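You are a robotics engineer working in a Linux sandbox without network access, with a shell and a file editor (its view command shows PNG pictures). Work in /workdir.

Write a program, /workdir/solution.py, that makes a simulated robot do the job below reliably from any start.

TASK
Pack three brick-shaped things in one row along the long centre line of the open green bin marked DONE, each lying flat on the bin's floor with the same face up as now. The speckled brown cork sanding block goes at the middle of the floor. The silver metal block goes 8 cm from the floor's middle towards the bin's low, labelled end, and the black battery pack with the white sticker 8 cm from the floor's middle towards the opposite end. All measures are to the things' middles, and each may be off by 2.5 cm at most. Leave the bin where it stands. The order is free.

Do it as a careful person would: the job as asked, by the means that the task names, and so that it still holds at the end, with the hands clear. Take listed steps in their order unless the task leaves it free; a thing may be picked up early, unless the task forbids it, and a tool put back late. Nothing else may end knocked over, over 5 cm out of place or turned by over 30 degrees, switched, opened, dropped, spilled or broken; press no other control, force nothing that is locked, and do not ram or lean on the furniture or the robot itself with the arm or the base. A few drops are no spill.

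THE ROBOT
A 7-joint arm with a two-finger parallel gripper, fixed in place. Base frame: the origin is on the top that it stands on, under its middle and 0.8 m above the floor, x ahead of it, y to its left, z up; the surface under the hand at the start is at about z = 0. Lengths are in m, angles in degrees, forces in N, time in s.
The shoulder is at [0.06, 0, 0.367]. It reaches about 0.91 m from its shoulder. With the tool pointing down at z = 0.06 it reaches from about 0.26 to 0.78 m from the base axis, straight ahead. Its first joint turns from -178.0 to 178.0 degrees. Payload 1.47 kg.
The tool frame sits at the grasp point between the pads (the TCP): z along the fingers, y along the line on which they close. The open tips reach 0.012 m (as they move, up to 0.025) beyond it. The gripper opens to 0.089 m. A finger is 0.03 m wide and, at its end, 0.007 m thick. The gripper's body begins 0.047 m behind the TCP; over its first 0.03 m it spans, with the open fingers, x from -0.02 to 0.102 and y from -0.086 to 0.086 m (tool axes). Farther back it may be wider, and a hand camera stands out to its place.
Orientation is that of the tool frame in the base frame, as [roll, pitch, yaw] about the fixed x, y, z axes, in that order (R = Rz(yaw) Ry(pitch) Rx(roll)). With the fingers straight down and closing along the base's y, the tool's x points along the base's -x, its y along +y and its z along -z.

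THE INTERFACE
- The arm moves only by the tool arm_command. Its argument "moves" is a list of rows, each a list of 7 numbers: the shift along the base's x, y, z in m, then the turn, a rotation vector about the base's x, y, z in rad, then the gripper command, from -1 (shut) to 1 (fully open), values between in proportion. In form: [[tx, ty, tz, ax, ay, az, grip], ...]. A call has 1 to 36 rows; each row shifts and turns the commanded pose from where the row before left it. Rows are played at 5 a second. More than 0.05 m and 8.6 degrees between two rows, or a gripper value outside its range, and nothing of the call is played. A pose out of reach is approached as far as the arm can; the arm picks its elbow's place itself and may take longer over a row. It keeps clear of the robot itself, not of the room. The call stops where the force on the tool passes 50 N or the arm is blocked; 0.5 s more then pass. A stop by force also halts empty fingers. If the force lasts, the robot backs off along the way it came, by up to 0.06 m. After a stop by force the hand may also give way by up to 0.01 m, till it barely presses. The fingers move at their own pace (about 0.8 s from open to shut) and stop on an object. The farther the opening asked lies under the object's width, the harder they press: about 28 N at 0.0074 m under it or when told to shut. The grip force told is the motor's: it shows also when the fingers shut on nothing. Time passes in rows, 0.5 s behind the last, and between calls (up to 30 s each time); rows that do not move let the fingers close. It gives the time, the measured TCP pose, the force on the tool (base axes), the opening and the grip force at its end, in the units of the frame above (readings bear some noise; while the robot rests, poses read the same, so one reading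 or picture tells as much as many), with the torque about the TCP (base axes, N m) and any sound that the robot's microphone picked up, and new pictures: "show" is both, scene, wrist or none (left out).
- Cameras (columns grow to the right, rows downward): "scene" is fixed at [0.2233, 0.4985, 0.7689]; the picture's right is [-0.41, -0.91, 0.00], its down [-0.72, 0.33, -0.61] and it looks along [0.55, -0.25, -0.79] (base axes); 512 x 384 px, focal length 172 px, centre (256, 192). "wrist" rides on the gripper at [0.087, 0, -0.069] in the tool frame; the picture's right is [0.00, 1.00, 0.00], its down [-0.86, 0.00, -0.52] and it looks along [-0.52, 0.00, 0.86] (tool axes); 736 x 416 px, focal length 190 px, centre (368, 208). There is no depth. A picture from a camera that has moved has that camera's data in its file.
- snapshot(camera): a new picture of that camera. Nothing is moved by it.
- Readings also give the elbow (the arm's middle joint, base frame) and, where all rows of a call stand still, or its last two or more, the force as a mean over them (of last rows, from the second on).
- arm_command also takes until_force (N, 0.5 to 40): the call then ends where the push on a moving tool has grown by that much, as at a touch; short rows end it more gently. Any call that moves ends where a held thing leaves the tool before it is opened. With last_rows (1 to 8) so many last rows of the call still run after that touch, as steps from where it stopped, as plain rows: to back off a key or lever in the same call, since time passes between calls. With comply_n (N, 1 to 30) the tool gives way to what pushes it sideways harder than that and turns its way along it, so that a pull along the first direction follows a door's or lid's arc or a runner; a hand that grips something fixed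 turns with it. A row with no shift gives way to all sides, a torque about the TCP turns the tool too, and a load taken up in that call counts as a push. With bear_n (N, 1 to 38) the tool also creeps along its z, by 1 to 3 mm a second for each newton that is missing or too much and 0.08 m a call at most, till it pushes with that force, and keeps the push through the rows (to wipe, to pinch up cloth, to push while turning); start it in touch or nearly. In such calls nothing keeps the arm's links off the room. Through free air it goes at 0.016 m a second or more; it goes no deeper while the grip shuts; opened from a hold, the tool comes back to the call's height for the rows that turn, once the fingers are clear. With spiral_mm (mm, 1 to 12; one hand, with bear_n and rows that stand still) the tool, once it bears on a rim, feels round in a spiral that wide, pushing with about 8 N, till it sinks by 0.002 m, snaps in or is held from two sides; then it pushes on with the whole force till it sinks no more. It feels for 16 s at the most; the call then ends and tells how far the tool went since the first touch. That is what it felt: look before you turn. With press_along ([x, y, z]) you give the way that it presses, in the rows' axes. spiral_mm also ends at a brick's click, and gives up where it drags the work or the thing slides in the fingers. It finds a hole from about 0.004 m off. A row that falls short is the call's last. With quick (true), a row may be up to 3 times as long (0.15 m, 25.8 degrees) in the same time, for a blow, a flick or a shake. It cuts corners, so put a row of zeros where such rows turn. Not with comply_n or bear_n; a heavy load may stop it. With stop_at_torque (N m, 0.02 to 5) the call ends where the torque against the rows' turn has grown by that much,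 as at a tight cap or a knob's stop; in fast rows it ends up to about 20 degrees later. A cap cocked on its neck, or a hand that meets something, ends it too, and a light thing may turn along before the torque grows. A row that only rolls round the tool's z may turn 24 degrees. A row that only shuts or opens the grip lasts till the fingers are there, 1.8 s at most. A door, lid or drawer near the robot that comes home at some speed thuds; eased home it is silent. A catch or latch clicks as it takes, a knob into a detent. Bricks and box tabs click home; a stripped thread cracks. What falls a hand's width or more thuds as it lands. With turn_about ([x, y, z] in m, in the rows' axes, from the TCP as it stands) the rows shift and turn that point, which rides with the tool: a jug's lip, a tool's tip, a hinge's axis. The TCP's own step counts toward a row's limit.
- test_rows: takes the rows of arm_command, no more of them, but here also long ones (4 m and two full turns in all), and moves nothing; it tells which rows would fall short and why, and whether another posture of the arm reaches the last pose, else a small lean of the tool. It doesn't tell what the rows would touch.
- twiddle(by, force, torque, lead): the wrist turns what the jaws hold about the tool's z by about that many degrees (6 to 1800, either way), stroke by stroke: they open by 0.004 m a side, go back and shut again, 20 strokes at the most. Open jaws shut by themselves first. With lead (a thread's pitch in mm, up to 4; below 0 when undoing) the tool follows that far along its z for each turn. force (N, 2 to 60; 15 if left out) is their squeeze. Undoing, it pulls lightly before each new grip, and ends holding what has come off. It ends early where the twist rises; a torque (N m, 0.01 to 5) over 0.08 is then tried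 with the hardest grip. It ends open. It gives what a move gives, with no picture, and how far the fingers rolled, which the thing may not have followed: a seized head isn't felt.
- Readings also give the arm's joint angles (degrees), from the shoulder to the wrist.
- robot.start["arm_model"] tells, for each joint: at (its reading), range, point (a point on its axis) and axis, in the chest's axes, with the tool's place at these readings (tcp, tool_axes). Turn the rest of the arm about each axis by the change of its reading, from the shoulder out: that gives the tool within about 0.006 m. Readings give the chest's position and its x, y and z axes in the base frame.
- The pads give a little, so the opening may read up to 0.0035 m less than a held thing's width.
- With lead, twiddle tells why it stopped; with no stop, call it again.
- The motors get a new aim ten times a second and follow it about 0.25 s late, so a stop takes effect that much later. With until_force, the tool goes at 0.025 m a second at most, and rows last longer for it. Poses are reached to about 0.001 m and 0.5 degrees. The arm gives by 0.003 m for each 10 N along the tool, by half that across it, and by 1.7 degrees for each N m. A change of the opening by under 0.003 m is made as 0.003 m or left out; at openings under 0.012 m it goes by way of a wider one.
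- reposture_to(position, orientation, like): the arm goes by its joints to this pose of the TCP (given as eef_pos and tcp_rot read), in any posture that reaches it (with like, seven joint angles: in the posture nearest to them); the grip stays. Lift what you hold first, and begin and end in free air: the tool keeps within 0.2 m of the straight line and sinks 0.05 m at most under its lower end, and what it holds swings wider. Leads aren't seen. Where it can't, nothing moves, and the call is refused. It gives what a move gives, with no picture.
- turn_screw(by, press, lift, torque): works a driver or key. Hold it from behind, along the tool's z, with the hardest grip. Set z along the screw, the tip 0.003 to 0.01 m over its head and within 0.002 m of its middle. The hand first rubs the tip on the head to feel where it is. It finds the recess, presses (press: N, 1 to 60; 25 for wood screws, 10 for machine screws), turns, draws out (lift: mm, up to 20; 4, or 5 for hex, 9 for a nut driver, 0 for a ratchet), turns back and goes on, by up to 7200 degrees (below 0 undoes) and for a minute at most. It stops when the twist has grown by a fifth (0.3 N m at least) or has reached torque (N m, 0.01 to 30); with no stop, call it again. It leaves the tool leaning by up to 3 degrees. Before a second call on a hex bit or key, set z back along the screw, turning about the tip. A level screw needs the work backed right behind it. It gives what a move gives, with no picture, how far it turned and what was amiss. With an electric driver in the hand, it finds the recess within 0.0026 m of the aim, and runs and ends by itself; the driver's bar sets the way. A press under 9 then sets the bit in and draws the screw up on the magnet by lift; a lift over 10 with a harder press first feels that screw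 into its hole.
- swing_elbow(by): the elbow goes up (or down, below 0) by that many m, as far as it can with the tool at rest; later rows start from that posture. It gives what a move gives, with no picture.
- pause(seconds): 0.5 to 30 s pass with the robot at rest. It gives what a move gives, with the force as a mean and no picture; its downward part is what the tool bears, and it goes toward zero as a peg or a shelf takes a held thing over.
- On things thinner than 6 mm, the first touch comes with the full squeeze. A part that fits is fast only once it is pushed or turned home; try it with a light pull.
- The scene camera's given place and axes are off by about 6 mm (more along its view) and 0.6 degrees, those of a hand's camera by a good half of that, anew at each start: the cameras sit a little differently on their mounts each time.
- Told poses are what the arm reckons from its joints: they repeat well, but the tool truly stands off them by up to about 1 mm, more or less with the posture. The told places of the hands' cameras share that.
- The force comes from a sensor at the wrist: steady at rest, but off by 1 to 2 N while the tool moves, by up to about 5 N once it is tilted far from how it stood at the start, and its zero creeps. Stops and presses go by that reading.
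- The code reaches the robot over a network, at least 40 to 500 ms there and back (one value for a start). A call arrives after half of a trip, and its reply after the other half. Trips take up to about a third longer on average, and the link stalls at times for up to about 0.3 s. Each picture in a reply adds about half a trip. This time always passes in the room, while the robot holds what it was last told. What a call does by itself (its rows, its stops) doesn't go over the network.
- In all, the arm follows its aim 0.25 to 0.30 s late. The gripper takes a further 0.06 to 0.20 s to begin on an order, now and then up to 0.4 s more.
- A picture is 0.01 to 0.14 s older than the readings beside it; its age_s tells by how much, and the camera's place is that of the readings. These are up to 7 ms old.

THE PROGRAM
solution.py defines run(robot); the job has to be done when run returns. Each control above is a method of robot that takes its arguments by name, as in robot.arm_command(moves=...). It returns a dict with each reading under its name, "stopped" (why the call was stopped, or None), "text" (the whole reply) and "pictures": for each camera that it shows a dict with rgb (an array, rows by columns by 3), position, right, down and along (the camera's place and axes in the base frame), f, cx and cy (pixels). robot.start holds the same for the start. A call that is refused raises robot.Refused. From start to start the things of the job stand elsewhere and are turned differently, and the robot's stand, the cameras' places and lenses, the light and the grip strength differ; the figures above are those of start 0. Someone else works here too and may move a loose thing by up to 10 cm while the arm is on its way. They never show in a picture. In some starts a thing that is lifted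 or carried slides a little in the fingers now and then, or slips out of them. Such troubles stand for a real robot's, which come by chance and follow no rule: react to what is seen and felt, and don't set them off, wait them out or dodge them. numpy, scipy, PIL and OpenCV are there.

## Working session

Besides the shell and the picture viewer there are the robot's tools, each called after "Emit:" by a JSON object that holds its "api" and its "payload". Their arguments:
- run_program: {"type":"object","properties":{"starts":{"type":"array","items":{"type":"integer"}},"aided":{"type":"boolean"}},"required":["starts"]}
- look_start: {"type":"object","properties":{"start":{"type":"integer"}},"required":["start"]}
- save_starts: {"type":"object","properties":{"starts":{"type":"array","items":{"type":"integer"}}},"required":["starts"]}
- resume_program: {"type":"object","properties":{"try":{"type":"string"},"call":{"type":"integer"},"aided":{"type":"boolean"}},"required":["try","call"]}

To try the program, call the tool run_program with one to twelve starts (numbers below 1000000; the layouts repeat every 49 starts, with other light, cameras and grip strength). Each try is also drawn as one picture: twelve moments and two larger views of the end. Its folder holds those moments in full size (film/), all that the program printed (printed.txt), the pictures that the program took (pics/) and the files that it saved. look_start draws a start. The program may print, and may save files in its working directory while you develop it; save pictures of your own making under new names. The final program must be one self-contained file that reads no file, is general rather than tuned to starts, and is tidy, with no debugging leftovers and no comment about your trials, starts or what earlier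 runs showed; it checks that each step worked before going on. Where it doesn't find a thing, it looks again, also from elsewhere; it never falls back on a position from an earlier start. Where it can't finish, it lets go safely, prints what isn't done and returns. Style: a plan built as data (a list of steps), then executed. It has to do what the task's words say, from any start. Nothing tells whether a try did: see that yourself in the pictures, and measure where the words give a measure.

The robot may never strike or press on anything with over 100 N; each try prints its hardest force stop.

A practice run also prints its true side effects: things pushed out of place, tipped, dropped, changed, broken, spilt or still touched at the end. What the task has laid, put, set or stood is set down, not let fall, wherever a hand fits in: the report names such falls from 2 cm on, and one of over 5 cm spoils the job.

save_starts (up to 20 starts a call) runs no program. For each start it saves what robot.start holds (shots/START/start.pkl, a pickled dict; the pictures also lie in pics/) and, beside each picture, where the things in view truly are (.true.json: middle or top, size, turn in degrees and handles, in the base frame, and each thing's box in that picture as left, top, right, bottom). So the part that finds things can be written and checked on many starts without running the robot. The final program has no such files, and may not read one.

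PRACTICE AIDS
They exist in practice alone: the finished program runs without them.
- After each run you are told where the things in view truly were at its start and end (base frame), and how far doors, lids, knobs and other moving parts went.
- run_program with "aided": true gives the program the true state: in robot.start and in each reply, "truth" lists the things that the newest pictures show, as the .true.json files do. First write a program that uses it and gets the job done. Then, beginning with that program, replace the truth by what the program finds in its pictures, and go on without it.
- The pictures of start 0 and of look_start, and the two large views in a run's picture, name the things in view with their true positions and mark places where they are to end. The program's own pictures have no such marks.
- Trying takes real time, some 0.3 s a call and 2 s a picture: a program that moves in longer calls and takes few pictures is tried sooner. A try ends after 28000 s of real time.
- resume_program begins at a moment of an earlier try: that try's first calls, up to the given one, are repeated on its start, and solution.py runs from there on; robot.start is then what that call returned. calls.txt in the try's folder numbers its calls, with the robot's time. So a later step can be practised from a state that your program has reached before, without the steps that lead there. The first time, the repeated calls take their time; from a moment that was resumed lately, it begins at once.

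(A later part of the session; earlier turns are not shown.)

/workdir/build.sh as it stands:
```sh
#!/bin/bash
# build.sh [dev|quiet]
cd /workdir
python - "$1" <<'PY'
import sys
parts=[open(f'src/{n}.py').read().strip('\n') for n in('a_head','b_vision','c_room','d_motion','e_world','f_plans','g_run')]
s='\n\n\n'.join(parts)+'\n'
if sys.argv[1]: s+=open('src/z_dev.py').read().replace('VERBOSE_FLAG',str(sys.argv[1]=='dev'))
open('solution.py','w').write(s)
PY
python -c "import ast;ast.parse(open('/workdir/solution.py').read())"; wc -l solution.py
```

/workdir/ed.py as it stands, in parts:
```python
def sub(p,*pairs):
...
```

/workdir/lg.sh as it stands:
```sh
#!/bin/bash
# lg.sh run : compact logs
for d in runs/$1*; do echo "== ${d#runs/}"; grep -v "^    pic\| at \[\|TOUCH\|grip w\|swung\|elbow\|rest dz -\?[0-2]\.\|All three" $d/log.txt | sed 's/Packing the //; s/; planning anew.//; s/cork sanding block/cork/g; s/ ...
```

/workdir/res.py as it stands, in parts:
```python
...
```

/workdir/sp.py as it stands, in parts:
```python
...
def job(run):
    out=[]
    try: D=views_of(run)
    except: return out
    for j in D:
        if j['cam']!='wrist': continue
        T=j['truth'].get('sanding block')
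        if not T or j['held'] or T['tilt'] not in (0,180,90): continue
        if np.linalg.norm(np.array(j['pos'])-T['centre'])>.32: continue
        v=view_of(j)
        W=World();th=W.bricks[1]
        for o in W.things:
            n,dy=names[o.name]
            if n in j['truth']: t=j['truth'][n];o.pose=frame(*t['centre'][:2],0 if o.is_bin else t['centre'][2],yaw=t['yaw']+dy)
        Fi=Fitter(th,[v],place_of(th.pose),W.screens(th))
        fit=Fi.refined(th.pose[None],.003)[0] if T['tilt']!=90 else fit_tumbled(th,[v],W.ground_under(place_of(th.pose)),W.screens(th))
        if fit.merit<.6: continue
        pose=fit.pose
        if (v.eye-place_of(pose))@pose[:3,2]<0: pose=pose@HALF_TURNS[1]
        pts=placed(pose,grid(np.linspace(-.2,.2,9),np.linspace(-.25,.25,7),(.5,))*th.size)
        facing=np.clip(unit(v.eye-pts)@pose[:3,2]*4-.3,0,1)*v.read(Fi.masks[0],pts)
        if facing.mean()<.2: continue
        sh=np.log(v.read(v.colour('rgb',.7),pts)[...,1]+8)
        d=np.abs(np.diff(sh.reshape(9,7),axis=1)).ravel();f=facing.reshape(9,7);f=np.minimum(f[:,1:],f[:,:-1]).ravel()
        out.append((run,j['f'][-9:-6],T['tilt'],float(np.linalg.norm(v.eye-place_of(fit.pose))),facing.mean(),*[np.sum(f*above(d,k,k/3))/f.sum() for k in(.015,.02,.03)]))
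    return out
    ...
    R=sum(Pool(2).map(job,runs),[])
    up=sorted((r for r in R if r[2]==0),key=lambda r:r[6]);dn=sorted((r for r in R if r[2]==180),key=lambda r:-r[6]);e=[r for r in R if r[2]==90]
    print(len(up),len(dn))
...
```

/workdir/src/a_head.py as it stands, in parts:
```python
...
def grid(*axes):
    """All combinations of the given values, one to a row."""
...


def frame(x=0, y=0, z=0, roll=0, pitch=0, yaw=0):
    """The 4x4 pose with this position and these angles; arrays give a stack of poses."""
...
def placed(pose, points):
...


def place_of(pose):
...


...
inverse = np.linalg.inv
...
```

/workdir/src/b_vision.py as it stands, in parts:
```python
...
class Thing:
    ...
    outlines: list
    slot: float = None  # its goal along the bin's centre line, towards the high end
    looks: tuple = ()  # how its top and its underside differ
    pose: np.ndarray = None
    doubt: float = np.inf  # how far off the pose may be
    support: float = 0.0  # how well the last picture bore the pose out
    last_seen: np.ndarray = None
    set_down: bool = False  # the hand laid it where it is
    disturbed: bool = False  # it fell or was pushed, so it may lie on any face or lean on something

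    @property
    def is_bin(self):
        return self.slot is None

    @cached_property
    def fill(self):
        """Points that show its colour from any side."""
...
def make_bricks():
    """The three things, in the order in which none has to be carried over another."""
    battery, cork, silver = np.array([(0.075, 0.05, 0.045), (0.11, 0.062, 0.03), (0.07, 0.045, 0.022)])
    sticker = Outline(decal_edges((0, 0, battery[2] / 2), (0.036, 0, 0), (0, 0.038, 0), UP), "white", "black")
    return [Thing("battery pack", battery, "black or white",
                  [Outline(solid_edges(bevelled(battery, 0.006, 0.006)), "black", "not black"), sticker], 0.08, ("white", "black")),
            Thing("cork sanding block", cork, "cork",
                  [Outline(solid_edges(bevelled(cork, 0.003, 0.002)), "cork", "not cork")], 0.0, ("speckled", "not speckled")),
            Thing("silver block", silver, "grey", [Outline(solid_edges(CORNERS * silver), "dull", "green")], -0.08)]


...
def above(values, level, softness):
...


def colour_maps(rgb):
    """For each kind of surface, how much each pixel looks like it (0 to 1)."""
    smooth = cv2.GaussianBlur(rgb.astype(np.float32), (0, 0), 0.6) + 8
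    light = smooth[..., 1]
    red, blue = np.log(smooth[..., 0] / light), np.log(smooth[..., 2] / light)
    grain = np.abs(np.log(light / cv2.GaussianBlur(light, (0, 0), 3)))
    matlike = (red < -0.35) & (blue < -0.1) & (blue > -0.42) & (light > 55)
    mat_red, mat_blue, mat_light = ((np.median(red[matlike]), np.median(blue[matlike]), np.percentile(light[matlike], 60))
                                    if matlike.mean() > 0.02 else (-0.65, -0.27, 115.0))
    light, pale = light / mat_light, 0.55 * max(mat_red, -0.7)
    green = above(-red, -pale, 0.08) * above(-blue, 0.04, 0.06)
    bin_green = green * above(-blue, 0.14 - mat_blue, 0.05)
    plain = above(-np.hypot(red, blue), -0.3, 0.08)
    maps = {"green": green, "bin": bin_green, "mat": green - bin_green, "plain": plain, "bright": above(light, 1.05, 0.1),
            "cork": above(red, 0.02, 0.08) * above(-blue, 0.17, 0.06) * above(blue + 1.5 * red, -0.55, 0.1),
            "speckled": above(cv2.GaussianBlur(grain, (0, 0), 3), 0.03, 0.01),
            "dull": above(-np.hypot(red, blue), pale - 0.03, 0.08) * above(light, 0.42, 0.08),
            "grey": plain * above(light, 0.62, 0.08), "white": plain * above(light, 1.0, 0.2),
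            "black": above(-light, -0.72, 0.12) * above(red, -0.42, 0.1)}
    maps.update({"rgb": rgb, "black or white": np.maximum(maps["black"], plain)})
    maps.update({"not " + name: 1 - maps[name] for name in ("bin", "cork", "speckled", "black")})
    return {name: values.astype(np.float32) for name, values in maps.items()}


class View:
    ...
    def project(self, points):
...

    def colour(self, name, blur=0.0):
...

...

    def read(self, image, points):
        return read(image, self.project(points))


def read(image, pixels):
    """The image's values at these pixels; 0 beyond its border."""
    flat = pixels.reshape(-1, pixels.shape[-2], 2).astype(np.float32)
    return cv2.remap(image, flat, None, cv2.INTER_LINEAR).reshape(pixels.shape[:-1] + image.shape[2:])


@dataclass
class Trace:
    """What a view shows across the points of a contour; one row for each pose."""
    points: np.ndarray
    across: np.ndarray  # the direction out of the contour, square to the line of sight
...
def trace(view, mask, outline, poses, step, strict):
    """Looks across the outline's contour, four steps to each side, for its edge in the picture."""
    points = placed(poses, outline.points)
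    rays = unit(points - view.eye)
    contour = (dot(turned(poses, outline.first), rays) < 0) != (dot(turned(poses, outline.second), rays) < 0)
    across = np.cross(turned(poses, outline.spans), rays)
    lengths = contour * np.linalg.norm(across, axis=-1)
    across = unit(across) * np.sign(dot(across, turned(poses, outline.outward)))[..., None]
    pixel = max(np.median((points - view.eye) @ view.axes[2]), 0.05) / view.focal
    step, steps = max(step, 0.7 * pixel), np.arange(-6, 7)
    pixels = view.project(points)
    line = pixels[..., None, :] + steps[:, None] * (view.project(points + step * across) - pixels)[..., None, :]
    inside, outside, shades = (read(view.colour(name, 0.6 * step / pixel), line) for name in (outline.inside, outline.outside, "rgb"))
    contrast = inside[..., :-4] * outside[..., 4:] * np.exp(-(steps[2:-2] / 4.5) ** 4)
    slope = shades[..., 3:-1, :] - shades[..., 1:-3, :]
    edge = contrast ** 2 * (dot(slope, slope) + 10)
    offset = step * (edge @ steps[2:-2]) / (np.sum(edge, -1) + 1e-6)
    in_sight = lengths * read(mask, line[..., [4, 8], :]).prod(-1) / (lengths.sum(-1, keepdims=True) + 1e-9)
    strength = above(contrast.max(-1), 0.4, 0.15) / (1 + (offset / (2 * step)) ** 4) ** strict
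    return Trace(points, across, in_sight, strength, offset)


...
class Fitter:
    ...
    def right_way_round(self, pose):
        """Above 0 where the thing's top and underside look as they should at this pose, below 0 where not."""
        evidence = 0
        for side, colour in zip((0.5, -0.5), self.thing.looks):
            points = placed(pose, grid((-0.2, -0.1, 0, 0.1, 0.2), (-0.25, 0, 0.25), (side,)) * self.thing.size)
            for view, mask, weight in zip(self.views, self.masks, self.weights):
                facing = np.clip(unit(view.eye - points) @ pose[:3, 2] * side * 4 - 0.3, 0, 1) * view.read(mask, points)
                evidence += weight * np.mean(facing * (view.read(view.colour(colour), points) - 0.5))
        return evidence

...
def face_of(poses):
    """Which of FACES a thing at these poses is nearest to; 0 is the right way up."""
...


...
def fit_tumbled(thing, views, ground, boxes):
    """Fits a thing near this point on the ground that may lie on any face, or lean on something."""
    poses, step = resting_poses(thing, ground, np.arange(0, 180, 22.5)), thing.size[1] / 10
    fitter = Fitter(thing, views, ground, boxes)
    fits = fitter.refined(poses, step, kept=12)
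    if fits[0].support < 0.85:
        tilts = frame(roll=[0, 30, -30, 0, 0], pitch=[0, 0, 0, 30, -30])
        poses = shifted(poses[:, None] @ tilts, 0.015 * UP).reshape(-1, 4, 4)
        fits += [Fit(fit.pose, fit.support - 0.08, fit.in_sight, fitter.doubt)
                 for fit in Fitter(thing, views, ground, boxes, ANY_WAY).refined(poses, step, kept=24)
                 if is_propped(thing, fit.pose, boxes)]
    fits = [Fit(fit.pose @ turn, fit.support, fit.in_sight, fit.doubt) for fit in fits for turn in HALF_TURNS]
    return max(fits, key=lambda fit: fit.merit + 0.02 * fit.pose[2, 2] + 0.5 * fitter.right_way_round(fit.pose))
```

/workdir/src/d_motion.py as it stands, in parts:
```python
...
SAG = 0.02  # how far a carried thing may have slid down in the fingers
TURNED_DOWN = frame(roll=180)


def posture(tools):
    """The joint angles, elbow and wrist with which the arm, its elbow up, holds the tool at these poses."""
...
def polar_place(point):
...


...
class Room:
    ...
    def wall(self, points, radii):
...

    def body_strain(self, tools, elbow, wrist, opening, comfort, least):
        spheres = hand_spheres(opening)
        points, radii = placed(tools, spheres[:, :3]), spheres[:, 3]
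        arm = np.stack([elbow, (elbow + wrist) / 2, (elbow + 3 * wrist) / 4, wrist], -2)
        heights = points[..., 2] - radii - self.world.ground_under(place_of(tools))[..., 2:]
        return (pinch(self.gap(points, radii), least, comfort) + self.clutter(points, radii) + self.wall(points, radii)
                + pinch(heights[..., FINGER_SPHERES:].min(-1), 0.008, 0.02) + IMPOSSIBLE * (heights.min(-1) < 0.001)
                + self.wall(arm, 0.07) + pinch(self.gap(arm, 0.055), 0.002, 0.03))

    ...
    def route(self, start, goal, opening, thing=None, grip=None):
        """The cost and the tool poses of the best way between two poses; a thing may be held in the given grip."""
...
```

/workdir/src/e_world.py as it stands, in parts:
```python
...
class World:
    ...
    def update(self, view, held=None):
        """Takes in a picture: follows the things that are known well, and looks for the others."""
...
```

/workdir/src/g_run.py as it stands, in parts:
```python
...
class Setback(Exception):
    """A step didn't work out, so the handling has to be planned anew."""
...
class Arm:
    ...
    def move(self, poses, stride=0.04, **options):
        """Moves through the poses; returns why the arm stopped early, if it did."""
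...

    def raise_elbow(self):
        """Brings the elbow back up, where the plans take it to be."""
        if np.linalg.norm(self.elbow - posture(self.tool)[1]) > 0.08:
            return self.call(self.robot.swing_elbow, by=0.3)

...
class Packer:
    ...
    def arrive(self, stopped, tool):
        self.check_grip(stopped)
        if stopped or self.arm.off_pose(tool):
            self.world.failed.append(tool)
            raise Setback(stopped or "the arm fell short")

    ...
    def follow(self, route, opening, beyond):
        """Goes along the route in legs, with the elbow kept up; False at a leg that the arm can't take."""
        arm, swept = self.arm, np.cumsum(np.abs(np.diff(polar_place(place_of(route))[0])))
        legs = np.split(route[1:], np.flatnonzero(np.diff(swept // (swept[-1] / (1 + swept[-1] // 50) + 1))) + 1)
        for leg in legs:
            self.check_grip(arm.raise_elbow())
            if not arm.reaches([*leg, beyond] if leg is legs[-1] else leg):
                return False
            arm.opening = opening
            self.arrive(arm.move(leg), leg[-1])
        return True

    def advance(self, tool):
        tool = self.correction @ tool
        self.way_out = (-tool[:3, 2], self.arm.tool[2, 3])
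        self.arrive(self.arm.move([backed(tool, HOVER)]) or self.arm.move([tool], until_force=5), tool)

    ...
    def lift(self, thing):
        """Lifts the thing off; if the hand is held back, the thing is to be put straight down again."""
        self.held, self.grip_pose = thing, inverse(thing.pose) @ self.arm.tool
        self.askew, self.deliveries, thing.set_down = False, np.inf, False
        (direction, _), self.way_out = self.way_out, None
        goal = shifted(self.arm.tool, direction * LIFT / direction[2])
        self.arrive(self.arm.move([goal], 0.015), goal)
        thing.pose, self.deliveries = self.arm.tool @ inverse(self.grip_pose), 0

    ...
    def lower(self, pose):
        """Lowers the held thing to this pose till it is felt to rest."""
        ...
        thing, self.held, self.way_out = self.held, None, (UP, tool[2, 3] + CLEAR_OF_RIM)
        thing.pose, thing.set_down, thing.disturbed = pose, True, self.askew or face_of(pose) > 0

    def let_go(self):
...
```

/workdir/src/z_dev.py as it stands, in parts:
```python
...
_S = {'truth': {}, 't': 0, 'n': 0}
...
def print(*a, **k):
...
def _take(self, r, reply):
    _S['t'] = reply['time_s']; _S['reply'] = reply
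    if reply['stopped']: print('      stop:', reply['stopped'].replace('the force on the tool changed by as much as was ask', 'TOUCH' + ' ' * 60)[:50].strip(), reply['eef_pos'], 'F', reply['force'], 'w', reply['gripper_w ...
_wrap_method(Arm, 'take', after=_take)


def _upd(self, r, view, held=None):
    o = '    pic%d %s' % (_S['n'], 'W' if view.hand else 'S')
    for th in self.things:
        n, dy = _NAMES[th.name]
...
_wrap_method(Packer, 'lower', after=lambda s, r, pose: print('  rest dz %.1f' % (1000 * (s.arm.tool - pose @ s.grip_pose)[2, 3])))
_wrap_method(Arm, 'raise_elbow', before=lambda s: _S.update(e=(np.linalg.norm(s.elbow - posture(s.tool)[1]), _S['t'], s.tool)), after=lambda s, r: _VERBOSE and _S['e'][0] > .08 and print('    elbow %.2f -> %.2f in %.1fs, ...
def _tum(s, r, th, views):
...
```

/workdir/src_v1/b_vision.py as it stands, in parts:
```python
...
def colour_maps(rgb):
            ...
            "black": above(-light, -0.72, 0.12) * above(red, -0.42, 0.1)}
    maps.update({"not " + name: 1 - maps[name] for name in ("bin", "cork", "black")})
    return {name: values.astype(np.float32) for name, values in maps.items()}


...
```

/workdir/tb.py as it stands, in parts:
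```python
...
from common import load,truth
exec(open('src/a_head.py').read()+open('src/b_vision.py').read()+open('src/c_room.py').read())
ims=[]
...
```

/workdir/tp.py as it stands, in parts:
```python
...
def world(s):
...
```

```bash
cd /workdir && python - <<'E'
s=open('sp.py').read()
a=s.index("        sh=np.log");b=s.index("    return out\nif")
s=s[:a]+'''        pixel=max((place_of(pose)-v.eye)@v.axes[2],.05)/v.focal
        f=facing.reshape(9,7);f=np.minimum(f[:,1:],f[:,:-1]).ravel();vals=[]
        for bl in(.0007,.0012,.0018):
            sh=np.log(v.read(v.colour('rgb',bl/pixel),pts)[...,1]+8)
            d=np.abs(np.diff(sh.reshape(9,7),axis=1)).ravel()
            vals+=[np.sum(f*above(d,k,k/3))/f.sum() for k in(.02,.03,.04)]
        out.append((run,j['f'][-9:-6],T['tilt'],float(np.linalg.norm(v.eye-place_of(fit.pose))),facing.mean(),*vals))
'''+s[b:]
s=s[:s.index("    up=sorted")]+'''    A=np.array([r[2:] for r in R]);print('up min',A[A[:,0]==0,3:].min(0),'\\nup med',np.median(A[A[:,0]==0,3:],0),'\\ndn max',A[A[:,0]==180,3:].max(0),'\\ndn med',np.median(A[A[:,0]==180,3:],0));print(A[A[:,0]==90])
'''
open('sp.py','w').write(s)
E
export OMP_NUM_THREADS=1; python sp.py
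```

```text
up min [0.744 0.642 0.531 0.71  0.613 0.498 0.676 0.484 0.341] 
up med [0.861 0.796 0.736 0.836 0.768 0.707 0.801 0.725 0.656] 
dn max [0.523 0.372 0.272 0.439 0.3   0.211 0.344 0.213 0.122] 
dn med [0.391 0.226 0.118 0.341 0.158 0.074 0.233 0.1   0.043]
[[90.     0.221  1.     0.812  0.729  0.654  0.746  0.651  0.573  0.7    0.565  0.492]
 [90.     0.164  1.     0.818  0.76   0.716  0.808  0.758  0.718  0.833  0.747  0.67 ]
 [90.     0.224  1.     0.454  0.279  0.163  0.3    0.139  0.068  0.184  0.068  0.029]
 [90.     0.194  0.853  0.834  0.717  0.655  0.804  0.709  0.614  0.584  0.471  0.379]
 [90.     0.222  1.     0.442  0.279  0.16   0.401  0.236  0.127  0.359  0.172  0.079]
 [90.     0.164  1.     0.871  0.791  0.719  0.867  0.774  0.685  0.838  0.743  0.662]
 [90.     0.216  0.89   0.834  0.762  0.704  0.825  0.755  0.665  0.801  0.652  0.527]
 [90.     0.224  0.398  0.676  0.621  0.539  0.7    0.577  0.464  0.636  0.464  0.328]
 [90.     0.217  0.93   0.829  0.76   0.686  0.814  0.719  0.606  0.716  0.569  0.468]
 [90.     0.225  1.     0.919  0.842  0.728  0.923  0.86   0.739  0.979  0.895  0.742]
 [90.     0.216  0.993  0.868  0.801  0.766  0.909  0.828  0.753  0.931  0.88   0.815]
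 [90.     0.285  1.     0.877  0.828  0.778  0.913  0.849  0.78   0.885  0.842  0.803]
 [90.     0.316  0.815  0.771  0.566  0.393  0.818  0.583  0.389  0.857  0.594  0.409]
 [90.     0.316  0.828  0.819  0.613  0.403  0.889  0.63   0.388  0.932  0.665  0.408]
 [90.     0.224  0.832  0.777  0.7    0.641  0.808  0.7    0.604  0.739  0.619  0.513]
 [90.     0.215  0.838  0.212  0.091  0.044  0.155  0.058  0.027  0.087  0.028  0.014]]
```

```bash
cd /workdir && cat ed.py; grep -h "tumbled fit" runs/0[12]*/log.txt | awk '{print $3,$7,$NF}' | sort | uniq -c; python - <<'E'
from ed import *
sub('src/b_vision.py',
('''    grain = np.abs(np.log(light / cv2.GaussianBlur(light, (0, 0), 3)))
''',''),
('''            "speckled": above(cv2.GaussianBlur(grain, (0, 0), 3), 0.03, 0.01),
''',''),
('''    maps.update({"rgb": rgb, "black or white"''','''    maps.update({"rgb": rgb, "light": light, "black or white"'''),
('''("bin", "cork", "speckled", "black")''','''("bin", "cork", "black")'''),
('''("speckled", "not speckled")''','''("speckled", "smooth")'''),
('''    def read(self, image, points):
        return read(image, self.project(points))
''','''    def read(self, image, points):
        return read(image, self.project(points))

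    def pixel_size(self, points):
        return max(np.median((points - self.eye) @ self.axes[2]), 0.05) / self.focal

    def shows(self, look, points):
        """How much each point of a close row on a face has this colour, or is speckled or smooth (0 to 1)."""
        if look in self.maps:
            return self.read(self.colour(look), points)
        shades = np.log(self.read(self.colour("light", 0.0012 / self.pixel_size(points)), points) + 1e-3)
        speckled = above(np.abs(shades - np.roll(shades, 1)), 0.028, 0.009)
        return speckled if look == "speckled" else 1 - speckled
'''),
('''    pixel = max(np.median((points - view.eye) @ view.axes[2]), 0.05) / view.focal
''','''    pixel = view.pixel_size(points)
'''),
('''        evidence = 0
        for side, colour in zip((0.5, -0.5), self.thing.looks):
            points = placed(pose, grid((-0.2, -0.1, 0, 0.1, 0.2), (-0.25, 0, 0.25), (side,)) * self.thing.size)
''','''        evidence = 0
        for side, look in zip((0.5, -0.5), self.thing.looks):
            points = placed(pose, grid(np.linspace(-0.2, 0.2, 9), np.linspace(-0.25, 0.25, 7), (side,)) * self.thing.size)
'''),
('''(view.read(view.colour(colour), points) - 0.5))''','''(view.shows(look, points) - 0.5))'''),
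('''    return max(fits, key=lambda fit: fit.merit + 0.02 * fit.pose[2, 2] + 0.5 * fitter.right_way_round(fit.pose))''',
'''    known_side = thing.pose[:3, 2] * [1, 1, 0] * thing.set_down  # where the hand turned its top to, if sideways
    return max(fits, key=lambda fit: fit.merit + 0.02 * fit.pose[2, 2] + 0.5 * fitter.right_way_round(fit.pose)
               + 0.3 * min(fit.pose[:3, 2] @ known_side, 0))'''))
sub('src/d_motion.py',
('''self.wall(arm, 0.07)''','''self.wall(arm, ARM_BULGES)'''),
('''TURNED_DOWN = frame(roll=180)
''','''ARM_BULGES = np.array([0.12, 0.1, 0.07, 0.07])  # how far the forearm may stand out sideways, from elbow to wrist
TURNED_DOWN = frame(roll=180)
'''))
sub('src/g_run.py',
('''    def raise_elbow(self):
        """Brings the elbow back up, where the plans take it to be."""
        if np.linalg.norm(self.elbow - posture(self.tool)[1]) > 0.08:
            return''','''    def raise_elbow(self, bench):
        """Brings the elbow back up, where the plans take it to be; sooner if it leans towards a near wall."""
        drift, wall_gap = self.elbow - posture(self.tool)[1], bench.wall_offset - self.elbow @ bench.wall_normal
        if np.linalg.norm(drift) > 0.08 or wall_gap < 0.3 and drift @ bench.wall_normal > 0.03:
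            return'''),
('''        arm, swept = self.arm, np.cumsum(np.abs(np.diff(polar_place(place_of(route))[0])))
''','''        turns = np.degrees(Rotation.from_matrix((route[1:] @ inverse(route[:-1]))[:, :3, :3]).magnitude())
        arm, swept = self.arm, np.cumsum(np.maximum(np.abs(np.diff(polar_place(place_of(route))[0])), 0.8 * turns))
'''),
('''arm.raise_elbow())''','''arm.raise_elbow(self.world.bench))'''),
('''        self.askew, self.deliveries, thing.set_down = False, np.inf, False
''','''        self.askew, self.deliveries = False, np.inf
        thing.set_down, thing.disturbed = False, face_of(thing.pose) > 0
'''),
('''        thing.pose, thing.set_down, thing.disturbed = pose, True, self.askew or face_of(pose) > 0
''','''        thing.pose, thing.set_down = pose, True
        thing.disturbed = thing.disturbed or self.askew or face_of(pose) > 0
'''))
sub('src/b_vision.py',('''    disturbed: bool = False  # it fell or was pushed, so it may lie on any face or lean on something''','''    disturbed: bool = False  # it fell, was pushed or turned over, so it may lie on any face or lean on something'''))
sub('src/z_dev.py',
("before=lambda s: _S.update(e=","before=lambda s, b: _S.update(e="),
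("after=lambda s, r: _VERBOSE and _S['e'][0] > .08 and","after=lambda s, r, b: _VERBOSE and _S['t'] > _S['e'][1] and"),
("    _S['t'] = reply['time_s']; _S['reply'] = reply\n","""    _S['t'] = reply['time_s']; _S['reply'] = reply
    if 'bench' in _S:
        g = _S['bench'].wall_offset - self.elbow @ _S['bench'].wall_normal
        if g < .25: print('      WALLGAP %.3f' % g, 't%.0f' % _S['t'], np.round(self.joints - posture(self.tool)[0]))
"""),
("def _upd(self, r, view, held=None):\n","def _upd(self, r, view, held=None):\n    _S['bench'] = self.bench\n"))
E
./build.sh dev
```

```text
def sub(p,*pairs):
    s=open(p).read()
    for a,b in pairs:
        assert s.count(a)==1,(p,a,s.count(a))
        s=s.replace(a,b)
    open(p,'w').write(s)
def between(p,a,b):
    s=open(p).read();i=s.index(a);return s[i:s.index(b,i)]
     34 bat 0 0
     34 cor 0 0
      1 cor 0 34
      6 cor 1 180
      2 cor 2 90
      4 cor 3 90
      4 cor 4 90
      4 cor 5 90
     39 sil 0 0
1751 solution.py
```

```bash
cd /workdir && export OMP_NUM_THREADS=1 && (python tp.py $(seq 0 24) > v/tpA.txt 2>&1 & python tp.py $(seq 25 48) > v/tpB.txt 2>&1; wait); cat v/tpA.txt v/tpB.txt | grep -c .; cat v/tpA.txt v/tpB.txt | grep -i "NO PLAN\|unknown\|ASIDE\|Error\|drag\|push" | cut -c1-120
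```

```text
168
 0 sil drag  9.6 R0.83 [ 39. -11. -13.] 1.8s move [-0.09  0.  ] -30
 6 cor drag  6.4 R0.78 [15.  0. 90.] 1.9s move [-0.09  0.  ] 0
 6 sil drag  4.2 R0.77 [ 19.  -5. -15.] 2.3s move [-0.09  0.  ] 0
10 cor drag  7.7 R0.78 [ 16.  -8. -82.] 1.9s move [-0.09  0.  ] 0
10 sil drag  5.0 R0.80 [30. -1. -2.] 1.9s move [-0.09  0.  ] -30
11 cor drag  4.8 R0.18 [-24. -19.  37.] 1.9s move [ 0.075 -0.13 ] 0
15 cor push 18.4 R0.80 [25.  2.  5.] 7.4s move [ 0.047 -0.011] -55
15 sil drag  6.4 R0.85 [ 48. -18. -16.] 1.9s move [-0.13   0.075] -30
20 cor push 19.2 R0.84 [38.  3.  4.] 5.0s move [0.007 0.033] -48
22 bat drag  4.1 R0.29 [ 0. -0. 10.] 2.9s move [-0.02   0.035] 0
24 sil drag  4.0 R0.56 [ -0.  -0. -25.] 1.9s move [0.04 0.  ] -30
31 cor drag  7.3 R0.78 [  20.   16. -108.] 1.9s move [-0.075 -0.13 ] -30
33 cor drag  7.7 R0.23 [-18.   8. -24.] 1.7s move [0.13  0.075] 30
33 silver block unknown
34 bat drag  5.2 R0.83 [ 37. -17. -21.] 2.3s move [-0.075  0.13 ] 0
35 bat drag  8.8 R0.26 [-20.  -4.  12.] 2.7s move [0.078 0.045] 30
38 sil drag  4.9 R0.82 [40. -4. -5.] 1.9s move [0.   0.15] 0
41 bat drag  4.5 R0.48 [ 0.  0. 30.] 2.6s move [0.15 0.  ] 0
43 cor push 19.5 R0.18 [-23.  -9. -71.] 3.7s move [0.045 0.008] 51
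44 cor push 18.6 R0.82 [25.  2.  5.] 5.1s move [0.025 0.016] -43
44 cor drag  7.8 R0.84 [35. 21. 27.] 1.8s move [-0.13   0.075] 0
44 sil drag  6.8 R0.82 [ 37. -16. -20.] 1.9s move [-0.09  0.  ] -30
```

```bash
cd /workdir && for r in 021_start96 022_start139; do grep -n -B7 -A6 "stopped in row 2: TOUCH" runs/$r/log.txt | cut -c1-210 | head -32; done
```

```text
4-    pic1 W | bin d4 s0.93 e(1,0)0 | bat d4 s0.97 e(1,-1,-1)-0 | cor d6 s0.95 e(1,-1,0)-0 | sil d9 s0.81 e(1,-2,0)2
5-  t13 swung
6-  t14 at [ -24.02    0.63    0.13  -15.      0.24 -135.9 ] dq [ 1. -0. -2.  0.  1.  0. -1.]
7-    pic2 W | bin d4 s0.93 e(1,0)0 | bat d3 s0.98 e(0,-0,-1)0 | cor d6 s0.95 e(1,-1,0)-0 | sil d9 s0.81 e(1,-2,0)2
8-t15 PLAN batter 1.0 pick [-24.97   0.59   0.04  -0.     0.   -44.94]
9-  t22 at [-24.97   0.59   0.11  -0.     0.   -44.94] dq [-13.   1.  14.  -0. -14.   1.   9.]
10-    pic3 W | bin d4 s0.93 e(1,0)0 | bat d3 s0.85 e(-1,0,-1)0 | cor d6 s0.95 e(1,-1,0)-0 | sil d9 s0.81 e(1,-2,0)2
11:      stop: stopped in row 2: TOUCH [0.5906, -0.2462, 0.0571] F [-0.5, 0.2, 1.6] w 0.0887
12-Packing the battery pack: stopped in row 2: the force on the tool changed by as much as was asked; the commanded pose now lies on the row's line, as far along as the tool got; planning anew.
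13-  t32 at [-24.24   0.54   0.13  15.    -0.18 -27.67] dq [-16.   1.  14.  -1. -21.   1.  15.]
14-    pic4 W | bin d5 s0.65 e(-0,-1)0 | bat d3 s0.96 e(-1,0,-1)-0 | cor d6 s0.95 e(1,-1,0)-0 | sil d9 s0.81 e(1,-2,0)2
15-t33 PLAN batter 0.8 pick [-31.54   0.53   0.04  -0.    -0.   -38.76]
16-  t36 at [-31.54   0.53   0.11  -0.    -0.   -38.76] dq [-12.   1.  12.  -0. -11.   1.   8.]
17-    pic5 W | bin d5 s0.65 e(-0,-1)0 | bat d3 s0.79 e(-0,0,-1)-0 | cor d6 s0.95 e(1,-1,0)-0 | sil d9 s0.81 e(1,-2,0)2
4-  t6 at [ 43.46   0.37   0.24 -14.96   1.04 131.11] dq [-1. -0.  1.  0.  0. -0. -0.]
5-    pic1 W | bin d5 s0.77 e(-2,-2)-0 | bat d4 s0.87 e(1,2,-1)1 | cor d7 s0.96 e(2,-6,0)0 | sil d9 s0.94 e(8,-2,0)-2
6-  t12 at [ 50.51   0.52   0.13 -15.    -0.29 136.09] dq [-5.  0.  6.  0. -4.  0.  3.]
7-    pic2 W | bin d7 s0.83 e(0,1)-0 | bat d3 s0.96 e(1,-0,-1)-0 | cor d7 s0.96 e(2,-6,0)0 | sil d9 s0.94 e(8,-2,0)-2
8-t14 PLAN batter 4.5 drag [51.54  0.48  0.04  0.   -0.   30.3 ] move [0.15 0.  ] 0
9-  t24 at [51.54  0.48  0.11  0.   -0.   30.3 ] dq [ 12.   0. -11.  -0.   9.   0.  -6.]
10-    pic3 W | bin d7 s0.83 e(0,1)-0 | bat d3 s0.97 e(-0,-2,-1)0 | cor d7 s0.96 e(2,-6,0)0 | sil d9 s0.94 e(8,-2,0)-2
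11:      stop: stopped in row 2: TOUCH [0.3562, 0.3728, 0.0603] F [-0.7, 0.5, 1.6] w 0.0801
12-Packing the battery pack: stopped in row 2: the force on the tool changed by as much as was asked; the commanded pose now lies on the row's line, as far along as the tool got; planning anew.
13-  t36 at [50.71  0.46  0.14  0.    0.   27.81] dq [ 12.   0. -11.  -0.   7.   0.  -5.]
14-    pic4 W | bin d7 s0.71 e(0,-1)0 | bat d3 s0.96 e(1,-2,-1)-1 | cor d7 s0.96 e(2,-6,0)0 | sil d9 s0.94 e(8,-2,0)-2
15-t37 PLAN batter 5.0 pick [ 45.78   0.52   0.04 -29.36  21.12 -42.52]
16-  t44 at [ 43.17   0.55   0.1  -30.2   19.82 -40.1 ] dq [  9.   1. -17.  -1.  13.   3.  -8.]
17-    pic5 W | bin d6 s0.72 e(-3,-4)0 | bat d3 s0.96 e(1,-2,-1)-1 | cor d7 s0.96 e(2,-6,0)0 | sil d9 s0.94 e(8,-2,0)-2
```

```bash
cd /workdir && python - <<'E'
from ed import *
sub('src/g_run.py',
('''self.arm.move([tool], until_force=5)''','''self.arm.move([tool], until_force=7)'''),
('''raise Setback(stopped or "the arm fell short")''','''raise Setback((stopped or "the arm fell short").split(";")[0])'''))
E
./build.sh dev
```

```text
1751 solution.py
```

Emit:
{"api": "run_program", "payload": {"starts": [90,56,72,85,41,96], "aided": true}}

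```text
start 90: the program ran to its end; ended at 188 s after 129 calls; force stops 0; side effects: none; picture: runs/025_start90/film.png
truly, at the start (base frame, m): sanding block middle [0.592, 0.048, 0.015], turned 90.0 degrees; riveted parts bin top [0.319, 0.214, 0.004], turned 87.0 degrees; hinge block middle [0.776, 0.191, 0.011], turned 0.0 degrees; battery pack middle [0.356, 0.374, 0.023], turned -8.0 degrees; air cell middle [0.42, -0.148, 0.017]; air cell middle [0.62, -0.148, 0.017]; air cell middle [0.221, -0.148, 0.017]
truly, at the end (base frame, m): sanding block middle [0.323, 0.215, 0.019], turned 87.0 degrees; riveted parts bin top [0.319, 0.214, 0.004], turned 87.0 degrees; hinge block middle [0.403, 0.208, 0.015], turned 86.0 degrees; battery pack middle [0.235, 0.218, 0.027], turned -3.0 degrees; parts bin middle [0.319, 0.214, 0.045], turned 87.0 degrees; air cell middle [0.221, -0.148, 0.017]; air cell middle [0.42, -0.148, 0.017]; upholstery bench first drawer middle [0.52, 0.263, -0.124], slid to 0.011 (shut 0.0, open 0.331)
truly, parts that move: upholstery bench first drawer slides from 0 (shut) to 331 (open) mm: 11 at the start, 11 to 11 on the way, 11 at the end

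start 56: the program ran to its end; ended at 233 s after 160 calls; force stops 0; side effects: none; picture: runs/025_start56/film.png
truly, at the start (base frame, m): sanding block middle [0.257, -0.004, 0.015], turned -135.0 degrees; riveted parts bin top [0.251, -0.342, 0.004], turned -93.0 degrees; hinge block middle [0.03, -0.204, 0.011], turned 135.0 degrees; battery pack middle [0.566, -0.535, 0.023], turned 36.0 degrees; parts bin middle [0.251, -0.342, 0.045], turned -93.0 degrees
truly, at the end (base frame, m): sanding block middle [0.247, -0.339, 0.019], turned 88.0 degrees; riveted parts bin top [0.251, -0.342, 0.004], turned -93.0 degrees; hinge block middle [0.168, -0.338, 0.015], turned 87.0 degrees; battery pack middle [0.335, -0.347, 0.027], turned -3.0 degrees; parts bin middle [0.251, -0.342, 0.045], turned -93.0 degrees
truly, parts that move: upholstery bench first drawer slides from 0 (shut) to 331 (open) mm: 11 at the start, 11 to 11 on the way, 11 at the end

start 72: the program ran to its end; ended at 277 s after 150 calls; force stops 0; side effects: none; picture: runs/025_start72/film.png
truly, at the start (base frame, m): sanding block middle [0.098, -0.732, 0.015], turned 0.0 degrees; riveted parts bin top [0.215, -0.378, 0.004], turned 56.0 degrees; hinge block middle [0.311, -0.643, 0.011], turned -90.0 degrees; battery pack middle [0.325, 0.084, 0.023], turned 81.0 degrees; parts bin middle [0.215, -0.378, 0.045], turned 56.0 degrees; upholstery bench first drawer middle [0.213, -0.47, -0.124], slid to 0.011 (shut 0.0, open 0.331)
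truly, at the end (base frame, m): sanding block middle [0.213, -0.377, 0.019], turned -124.0 degrees; riveted parts bin top [0.215, -0.378, 0.004], turned 56.0 degrees; hinge block middle [0.284, -0.421, 0.015], turned -124.0 degrees; battery pack middle [0.142, -0.332, 0.027], turned 147.0 degrees; parts bin middle [0.215, -0.378, 0.045], turned 56.0 degrees; upholstery bench first drawer middle [0.213, -0.47, -0.124], slid to 0.011 (shut 0.0, open 0.331)
truly, parts that move: upholstery bench first drawer slides from 0 (shut) to 331 (open) mm: 11 at the start, 11 to 11 on the way, 11 at the end

start 85: the program ran to its end; ended at 187 s after 130 calls; force stops 0; side effects: none; picture: runs/025_start85/film.png
truly, at the start (base frame, m): sanding block middle [0.062, -0.205, 0.015], turned -135.0 degrees; riveted parts bin top [0.309, -0.387, 0.004], turned 11.0 degrees; hinge block middle [0.049, -0.328, 0.011], turned 135.0 degrees; battery pack middle [0.481, -0.704, 0.023], turned -53.0 degrees; parts bin middle [0.309, -0.387, 0.045], turned 11.0 degrees
truly, at the end (base frame, m): sanding block middle [0.309, -0.388, 0.019], turned -168.0 degrees; riveted parts bin top [0.309, -0.387, 0.004], turned 11.0 degrees; hinge block middle [0.326, -0.47, 0.015], turned 11.0 degrees; battery pack middle [0.291, -0.303, 0.027], turned -79.0 degrees; parts bin middle [0.309, -0.387, 0.045], turned 11.0 degrees; air cell middle [0.444, -0.163, 0.017]; air cell middle [0.585, -0.305, 0.017]; air cell middle [0.303, -0.022, 0.017]

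start 41: the program ran to its end; ended at 246 s after 168 calls; force stops 0; side effects: none; picture: runs/025_start41/film.png
truly, at the start (base frame, m): sanding block middle [0.592, 0.048, 0.015], turned 90.0 degrees; riveted parts bin top [0.319, 0.214, 0.004], turned 87.0 degrees; hinge block middle [0.776, 0.191, 0.011], turned 0.0 degrees; battery pack middle [0.356, 0.374, 0.023], turned -8.0 degrees; parts bin middle [0.319, 0.214, 0.045], turned 87.0 degrees
truly, at the end (base frame, m): sanding block middle [0.318, 0.213, 0.019], turned 87.0 degrees; riveted parts bin top [0.319, 0.214, 0.004], turned 87.0 degrees; hinge block middle [0.399, 0.211, 0.015], turned 87.0 degrees; battery pack middle [0.234, 0.215, 0.027], turned -3.0 degrees; parts bin middle [0.319, 0.214, 0.045], turned 87.0 degrees; air cell middle [0.221, -0.148, 0.017]; air cell middle [0.42, -0.148, 0.017]; upholstery bench first drawer middle [0.52, 0.263, -0.124], slid to 0.011 (shut 0.0, open 0.331)
truly, parts that move: upholstery bench first drawer slides from 0 (shut) to 331 (open) mm: 11 at the start, 11 to 11 on the way, 11 at the end

start 96: the program ran to its end; ended at 183 s after 117 calls; force stops 0; side effects: none; picture: runs/025_start96/film.png
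truly, at the start (base frame, m): sanding block middle [0.216, -0.121, 0.015], turned -90.0 degrees; hinge block middle [0.121, -0.153, 0.011], turned 180.0 degrees; battery pack middle [0.591, -0.247, 0.023], turned -70.0 degrees
truly, at the end (base frame, m): sanding block middle [0.586, -0.029, 0.019], turned -127.0 degrees; riveted parts bin top [0.583, -0.027, 0.004], turned 52.0 degrees; hinge block middle [0.651, -0.08, 0.015], turned 52.0 degrees; battery pack middle [0.517, 0.025, 0.027], turned -38.0 degrees; parts bin middle [0.583, -0.027, 0.045], turned 52.0 degrees; air cell middle [0.43, 0.198, 0.017]; air cell middle [0.629, 0.198, 0.017]; air cell middle [0.23, 0.198, 0.017]
truly, parts that move: upholstery bench first drawer slides from 0 (shut) to 331 (open) mm: 11 at the start, 11 to 11 on the way, 11 at the end
```

```bash
cd /workdir && python res.py 025; ./lg.sh 025 | grep -v "err 0\|PLAN.* pick\|deliver\|rest dz\|left the tool" | cut -c1-120; grep -c "elbow" runs/025*/log.txt
```

```text
025_start41  bat 6 san 1 hin 1 
025_start56  bat 4 san 5 hin 3 
025_start72  bat 7 san 2 hin 3 
025_start85  bat 6 san 1 hin 5 
025_start90  bat 4 san 4 hin 4 
025_start96  bat 4 san 4 hin 6 
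== 025_start41
t11 PLAN batter 4.5 drag [51.55 0.48 0.04 0. -0. 30.46] move [0.15 0. ] 0
 tumbled fit bat d3 s0.97 face 0 tilt 0 e [-0. 1. -1.] true tilt 0
cork: the cork slipped out of the fingers
 tumbled fit cor d4 s0.86 face 0 tilt 0 e [-0. 1. 0.] true tilt 0
silver: the silver slipped out of the fingers
 tumbled fit sil d3 s0.96 face 0 tilt 0 e [-0. 1. 0.] true tilt 0
== 025_start56
cork: the cork didn't come to rest where it should
 tumbled fit cor d3 s0.95 face 0 tilt 0 e [-0. -0. 0.] true tilt 0
cork: the cork slipped out of the fingers
 tumbled fit cor d3 s0.95 face 0 tilt 0 e [-0. -1. 0.] true tilt 0
== 025_start72
battery: the battery slipped out of the fingers
 tumbled fit bat d3 s0.89 face 0 tilt 0 e [ 1. -0. -1.] true tilt 0
cork: the cork slipped out of the fingers
 tumbled fit cor d3 s0.95 face 0 tilt 0 e [ 3. -1. 0.] true tilt 0
== 025_start85
battery: the battery slipped out of the fingers
 tumbled fit bat d3 s0.94 face 0 tilt 0 e [-1. 0. -1.] true tilt 0
== 025_start90
t15 PLAN batter 4.5 drag [51.63 0.48 0.04 0. 0. 30.6 ] move [0.15 0. ] 0
 tumbled fit bat d3 s0.97 face 0 tilt 0 e [-1. -0. -1.] true tilt 0
cork: stopped in row 2: the force on the tool changed by as much as was asked
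 WALLGAP 0.245 t187 [ 4. 0. -5. -0. -5. 0. 4.]
 WALLGAP 0.245 t188 [ 4. -0. -5. -0. -5. -0. 4.]
== 025_start96
battery: the battery isn't where it was
runs/025_start41/log.txt:0
runs/025_start56/log.txt:1
runs/025_start72/log.txt:1
runs/025_start85/log.txt:2
runs/025_start90/log.txt:0
runs/025_start96/log.txt:2
```

```bash
cd /workdir && grep -B5 -A5 "stopped in row 2: TOUCH" runs/025_start90/log.txt | cut -c1-200; echo; grep -B12 -A10 "didn't come to rest" runs/025_start56/log.txt | cut -c1-200
```

```text
  t92 at [ 5.55  0.49  0.15 15.    0.    0.  ] dq [ 17.   1. -15.  -0.  15.   1. -12.]
    pic9 W | bin d5 s0.85 e(-2,1)0 | bat d4 s0.81 e(-1,-0,-1)1 | cor d3 s0.96 e(-1,1,0)0 | sil d7 s0.96 e(-0,1,0)0
t93 PLAN cork s 0.6 pick [ 4.96  0.53  0.03  0.8   9.97 85.38]
  t100 at [ 3.65  0.53  0.1   0.57  9.98 86.71] dq [-1. -0.  2. -0.  2. -0. -3.]
    pic10 W | bin d5 s0.85 e(-2,1)0 | bat d4 s0.81 e(-1,-0,-1)1 | cor d3 s0.96 e(-1,0,0)0 | sil d6 s0.78 e(-2,2,0)1
      stop: stopped in row 2: TOUCH [0.5948, 0.0439, 0.0423] F [-0.9, 0.3, 1.9] w 0.0879
Packing the cork sanding block: stopped in row 2: the force on the tool changed by as much as was asked; planning anew.
  t111 at [ 4.93  0.49  0.15 15.    0.06 27.24] dq [ 14.   1. -12.  -0.  13.   0. -10.]
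    pic11 W | bin d5 s0.85 e(-2,1)0 | bat d4 s0.81 e(-1,-0,-1)1 | cor d3 s0.96 e(-2,1,0)1 | sil d6 s0.78 e(-2,2,0)1
t112 PLAN cork s 0.5 pick [ 7.13  0.58  0.03  0.97  9.95 84.4 ]
  t117 at [ 5.95  0.58  0.1   0.76  9.97 85.61] dq [-2.  0.  3. -0. -1. -0. -1.]

    pic5 W | bin d5 s0.83 e(1,2)-0 | bat d4 s0.88 e(0,1,-1)-1 | cor d6 s0.92 e(2,-1,0)0 | sil d14 s0.74 e(1,3,0)-0
t49 PLAN batter 0.0 err 0.0035 
  t56 at [  -0.57    0.24    0.15  -15.      0.21 -135.78] dq [-45.  -5.  48.  -0.  18.   2. -13.]
    pic6 W | bin d5 s0.83 e(1,2)-0 | bat d4 s0.88 e(0,1,-1)-1 | cor d3 s0.96 e(1,-1,0)-0 | sil d14 s0.74 e(1,3,0)-0
t57 PLAN cork s 5.3 pick [ 3.43  0.22  0.03 -7.55 -6.58 40.86]
  t68 at [ 5.47  0.23  0.1  -7.77 -6.31 38.82] dq [-23.  -0.  24.   0.   3.  -0.  -1.]
    pic7 W | bin d5 s0.83 e(1,2)-0 | bat d4 s0.88 e(0,1,-1)-1 | cor d3 s0.96 e(-0,-1,0)-0 | sil d14 s0.74 e(1,3,0)-0
  grip w 0.0621 of 0.062 27.6 F [0.4, -0.2, 1.0]
t76 PLAN cork s 4.3 deliver [-5.  0.] yaw -90 face 0 over
    pic8 W | bin d5 s0.83 e(1,2)-0 | bat d4 s0.88 e(0,1,-1)-1 | cor d3 s0.96 e(-1,-1,-0)-0 | sil d14 s0.74 e(1,3,0)-0
  t89 at [-63.     0.41   0.07  -8.44   4.99 -29.81] dq [ 7.  0. -6. -0.  8.  1. -6.]
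      stop: stopped in row 7: TOUCH [0.2449, -0.3648, 0.0539] F [-0.3, 0.3, 1.6] w 0.0621
Packing the cork sanding block: the cork sanding block didn't come to rest where it should; planning anew.
t92 PLAN cork s 0.0 deliver [236. 163.] yaw -90 face 0 over
  t98 at [-26.21   0.49   0.06  -3.78   9.05 -66.66] dq [-1.  0.  2. -0.  2. -0. -3.]
      stop: stopped in row 7: TOUCH [0.4953, -0.2151, 0.0498] F [0.1, -0.7, 0.9] w 0.0621
  rest dz 17.9
  t106 at [-23.13   0.44   0.15  15.    -0.07 -27.27] dq [-3.  0.  3.  0. -1. -0.  1.]
    pic9 W | bin d6 s0.76 e(0,3)0 | bat d4 s0.88 e(0,1,-1)-1 | cor d3 s0.96 e(0,-0,0)0 | sil d14 s0.74 e(1,3,0)-0
  t114 at [-23.93   0.41   0.13  30.     0.27  54.47] dq [-2.  0.  3. -0.  1.  0. -1.]
    pic10 W | bin d6 s0.76 e(0,3)0 | bat d4 s0.88 e(0,1,-1)-1 | cor d3 s0.94 e(-1,-0,0)0 | sil d14 s0.74 e(1,3,0)-0
    tumbled fit cor d3 s0.95 face 0 tilt 0 e [-0. -0.  0.] true tilt 0
t116 PLAN cork s 4.5 pick [-23.69   0.48   0.03  -3.42   9.4  110.12]
```

```bash
cd /workdir && sed -i 's/until_force=7)/until_force=5)/' src/g_run.py && cp -r src src_v2 && awk 'length>120{print FILENAME":"FNR": "$0}' src/[a-g]*.py | cut -c5-200; python -m pyflakes --version; python -m black --version; python -m pycodestyle --version
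```

```text
b_vision.py:27:     return [(*hull.points[np.delete(hull.simplices[face], corner)], normals[face], normals[other], normals[face] + normals[other])
b_vision.py:104:                   [Outline(solid_edges(bevelled(battery, 0.006, 0.006)), "black", "not black"), sticker], 0.08, ("white", "black")),
b_vision.py:106:                   [Outline(solid_edges(bevelled(cork, 0.003, 0.002)), "cork", "not cork")], 0.0, ("speckled", "smooth")),
b_vision.py:117:         Outline(solid_edges(np.vstack([side, side * [1, -1, 1]])), "bin", "not bin"), Outline(label, "dull", "green", 0.3)])
b_vision.py:133:     mat_red, mat_blue, mat_light = ((np.median(red[matlike]), np.median(blue[matlike]), np.percentile(light[matlike], 60))
b_vision.py:139:     maps = {"green": green, "bin": bin_green, "mat": green - bin_green, "plain": plain, "bright": above(light, 1.05, 0.1),
b_vision.py:192:             (left, top), (right, bottom) = np.maximum([corners.min(0), corners.max(0) + 2 + behind * 1e4], 0).astype(int)
b_vision.py:240:     inside, outside, shades = (read(view.colour(name, 0.6 * step / pixel), line) for name in (outline.inside, outline.outside, "rgb"))
b_vision.py:277:         return [(weight * outline.weight, trace(view, mask, outline, poses, step, strict)) for outline in self.thing.outlines
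b_vision.py:309:             points = placed(pose, grid(np.linspace(-0.2, 0.2, 9), np.linspace(-0.25, 0.25, 7), (side,)) * self.thing.size)
b_vision.py:321:         supports = np.minimum(confirmed.sum(0) / (in_sight.sum(0) + 0.04), np.min((2 * confirmed + 0.1) / (in_sight + 0.1), 0)
c_room.py:50:             points = grid(np.linspace(spread_out.min(), spread_out.max(), 30), [np.max(corners @ side[:2]) + WALL_SETBACK],
c_room.py:53:             self.darker_side += side * (view.read((1 - 2 * view.maps["bright"]) * clear, points).mean() if in_front else -1)
d_motion.py:57:     pitch, sway, spin = Rotation.from_matrix((frame(yaw=-bearing) @ tool @ TURNED_DOWN)[:3, :3]).as_euler("YXZ", degrees=True)
d_motion.py:88:         gaps = np.hypot(chart_value(self.bench.clutter_gap, points), np.maximum(points[..., 2] - CLUTTER_HEIGHT, 0)) - radii
d_motion.py:108:         return (self.body_strain(tools, elbow, wrist, opening, comfort, self.least) + pinch(UPPER_ARM + FOREARM - span, 0.004, 0.025)
d_motion.py:129:         return (3 * (self.load_strain(thing, poses, 0.03) + sagged) + pinch(underside, 0.005, 0.045) + (underside / 0.1) ** 2
d_motion.py:175:     ends = [(index, np.argmin(np.abs(heights - pose[2, 3])), len(steps) // 2) for index, pose in ((0, start), (count - 1, goal))]
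e_world.py:63:         elif fit.support > SURE and (fit.doubt < 1.3 * thing.doubt or mismatch(thing, fit.pose, thing.pose) > 2 * fit.doubt):
e_world.py:84:             unclear = any(rival.support > fit.support - 0.05 and mismatch(thing, rival.pose, fit.pose) > 0.02 for rival in rivals)
e_world.py:111:         unseen = (self.bench.inside > 0.02) & ~self.bench.searched & WITHIN_REACH & (np.linalg.norm(CHART, axis=-1) > 0.16)
f_plans.py:76:         poses = frame(yaw=turn + side) @ frame(offset * max(length / 2 - 0.01, 0.012), roll=roll, pitch=lean) @ TURNED_DOWN
f_plans.py:129:         self.room, self.spares = Room(world, thing, TIGHT_MARGIN if tight else MARGIN), TIGHT_SPARES if tight else SPARES
f_plans.py:161:         room = np.minimum.reduce([self.room.gap(spots[:, None] + 0.03 * UP, 0), chart_value(self.world.bench.inside, spots),
f_plans.py:164:         costs = (pinch(room, 0.06, 0.14) + IMPOSSIBLE * self.world.in_bin(spots) + np.linalg.norm(spots - place_of(origin), axis=1)
f_plans.py:165:                  + ((radius - 0.48) / 0.2) ** 2 + pinch(180 - np.abs(bearing), 65, 110) + self.room.wall(spots[:, None], 0.12))
f_plans.py:179:             strains[left] = np.maximum(strains[left], self.room.strain(shifted(tools[left], height * UP), grips.width + RELEASE))
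f_plans.py:245:         costs = np.where(costs < IMPOSSIBLE, np.minimum(costs, 25), 25 + 4 * np.log1p(np.maximum(costs - IMPOSSIBLE, 0)))
f_plans.py:256:         heading, distance, turn = grid(np.radians(range(0, 360, 30)), (0.04, 0.09, 0.15), (-60, -30, 0, 30, 60)).T[..., None]
f_plans.py:282:         side, along, gap, height, lean, spin = grid(range(4), (-0.8, -0.4, 0, 0.4, 0.8), (0.011, 0.016, 0.023, 0.034), (0.005, 0.014),
f_plans.py:319:                 ("travel", backed(tools[best], HOVER), 0.0, tools[best]), ("confirm", self.thing), ("advance", tools[best]),
g_run.py:24:         self.width, self.joints, self.elbow = reply["gripper_width"], np.array(reply["joint angles"]), np.array(reply["elbow"])
python3.13: No module named pyflakes
python3.13: No module named black
python3.13: No module named pycodestyle
```

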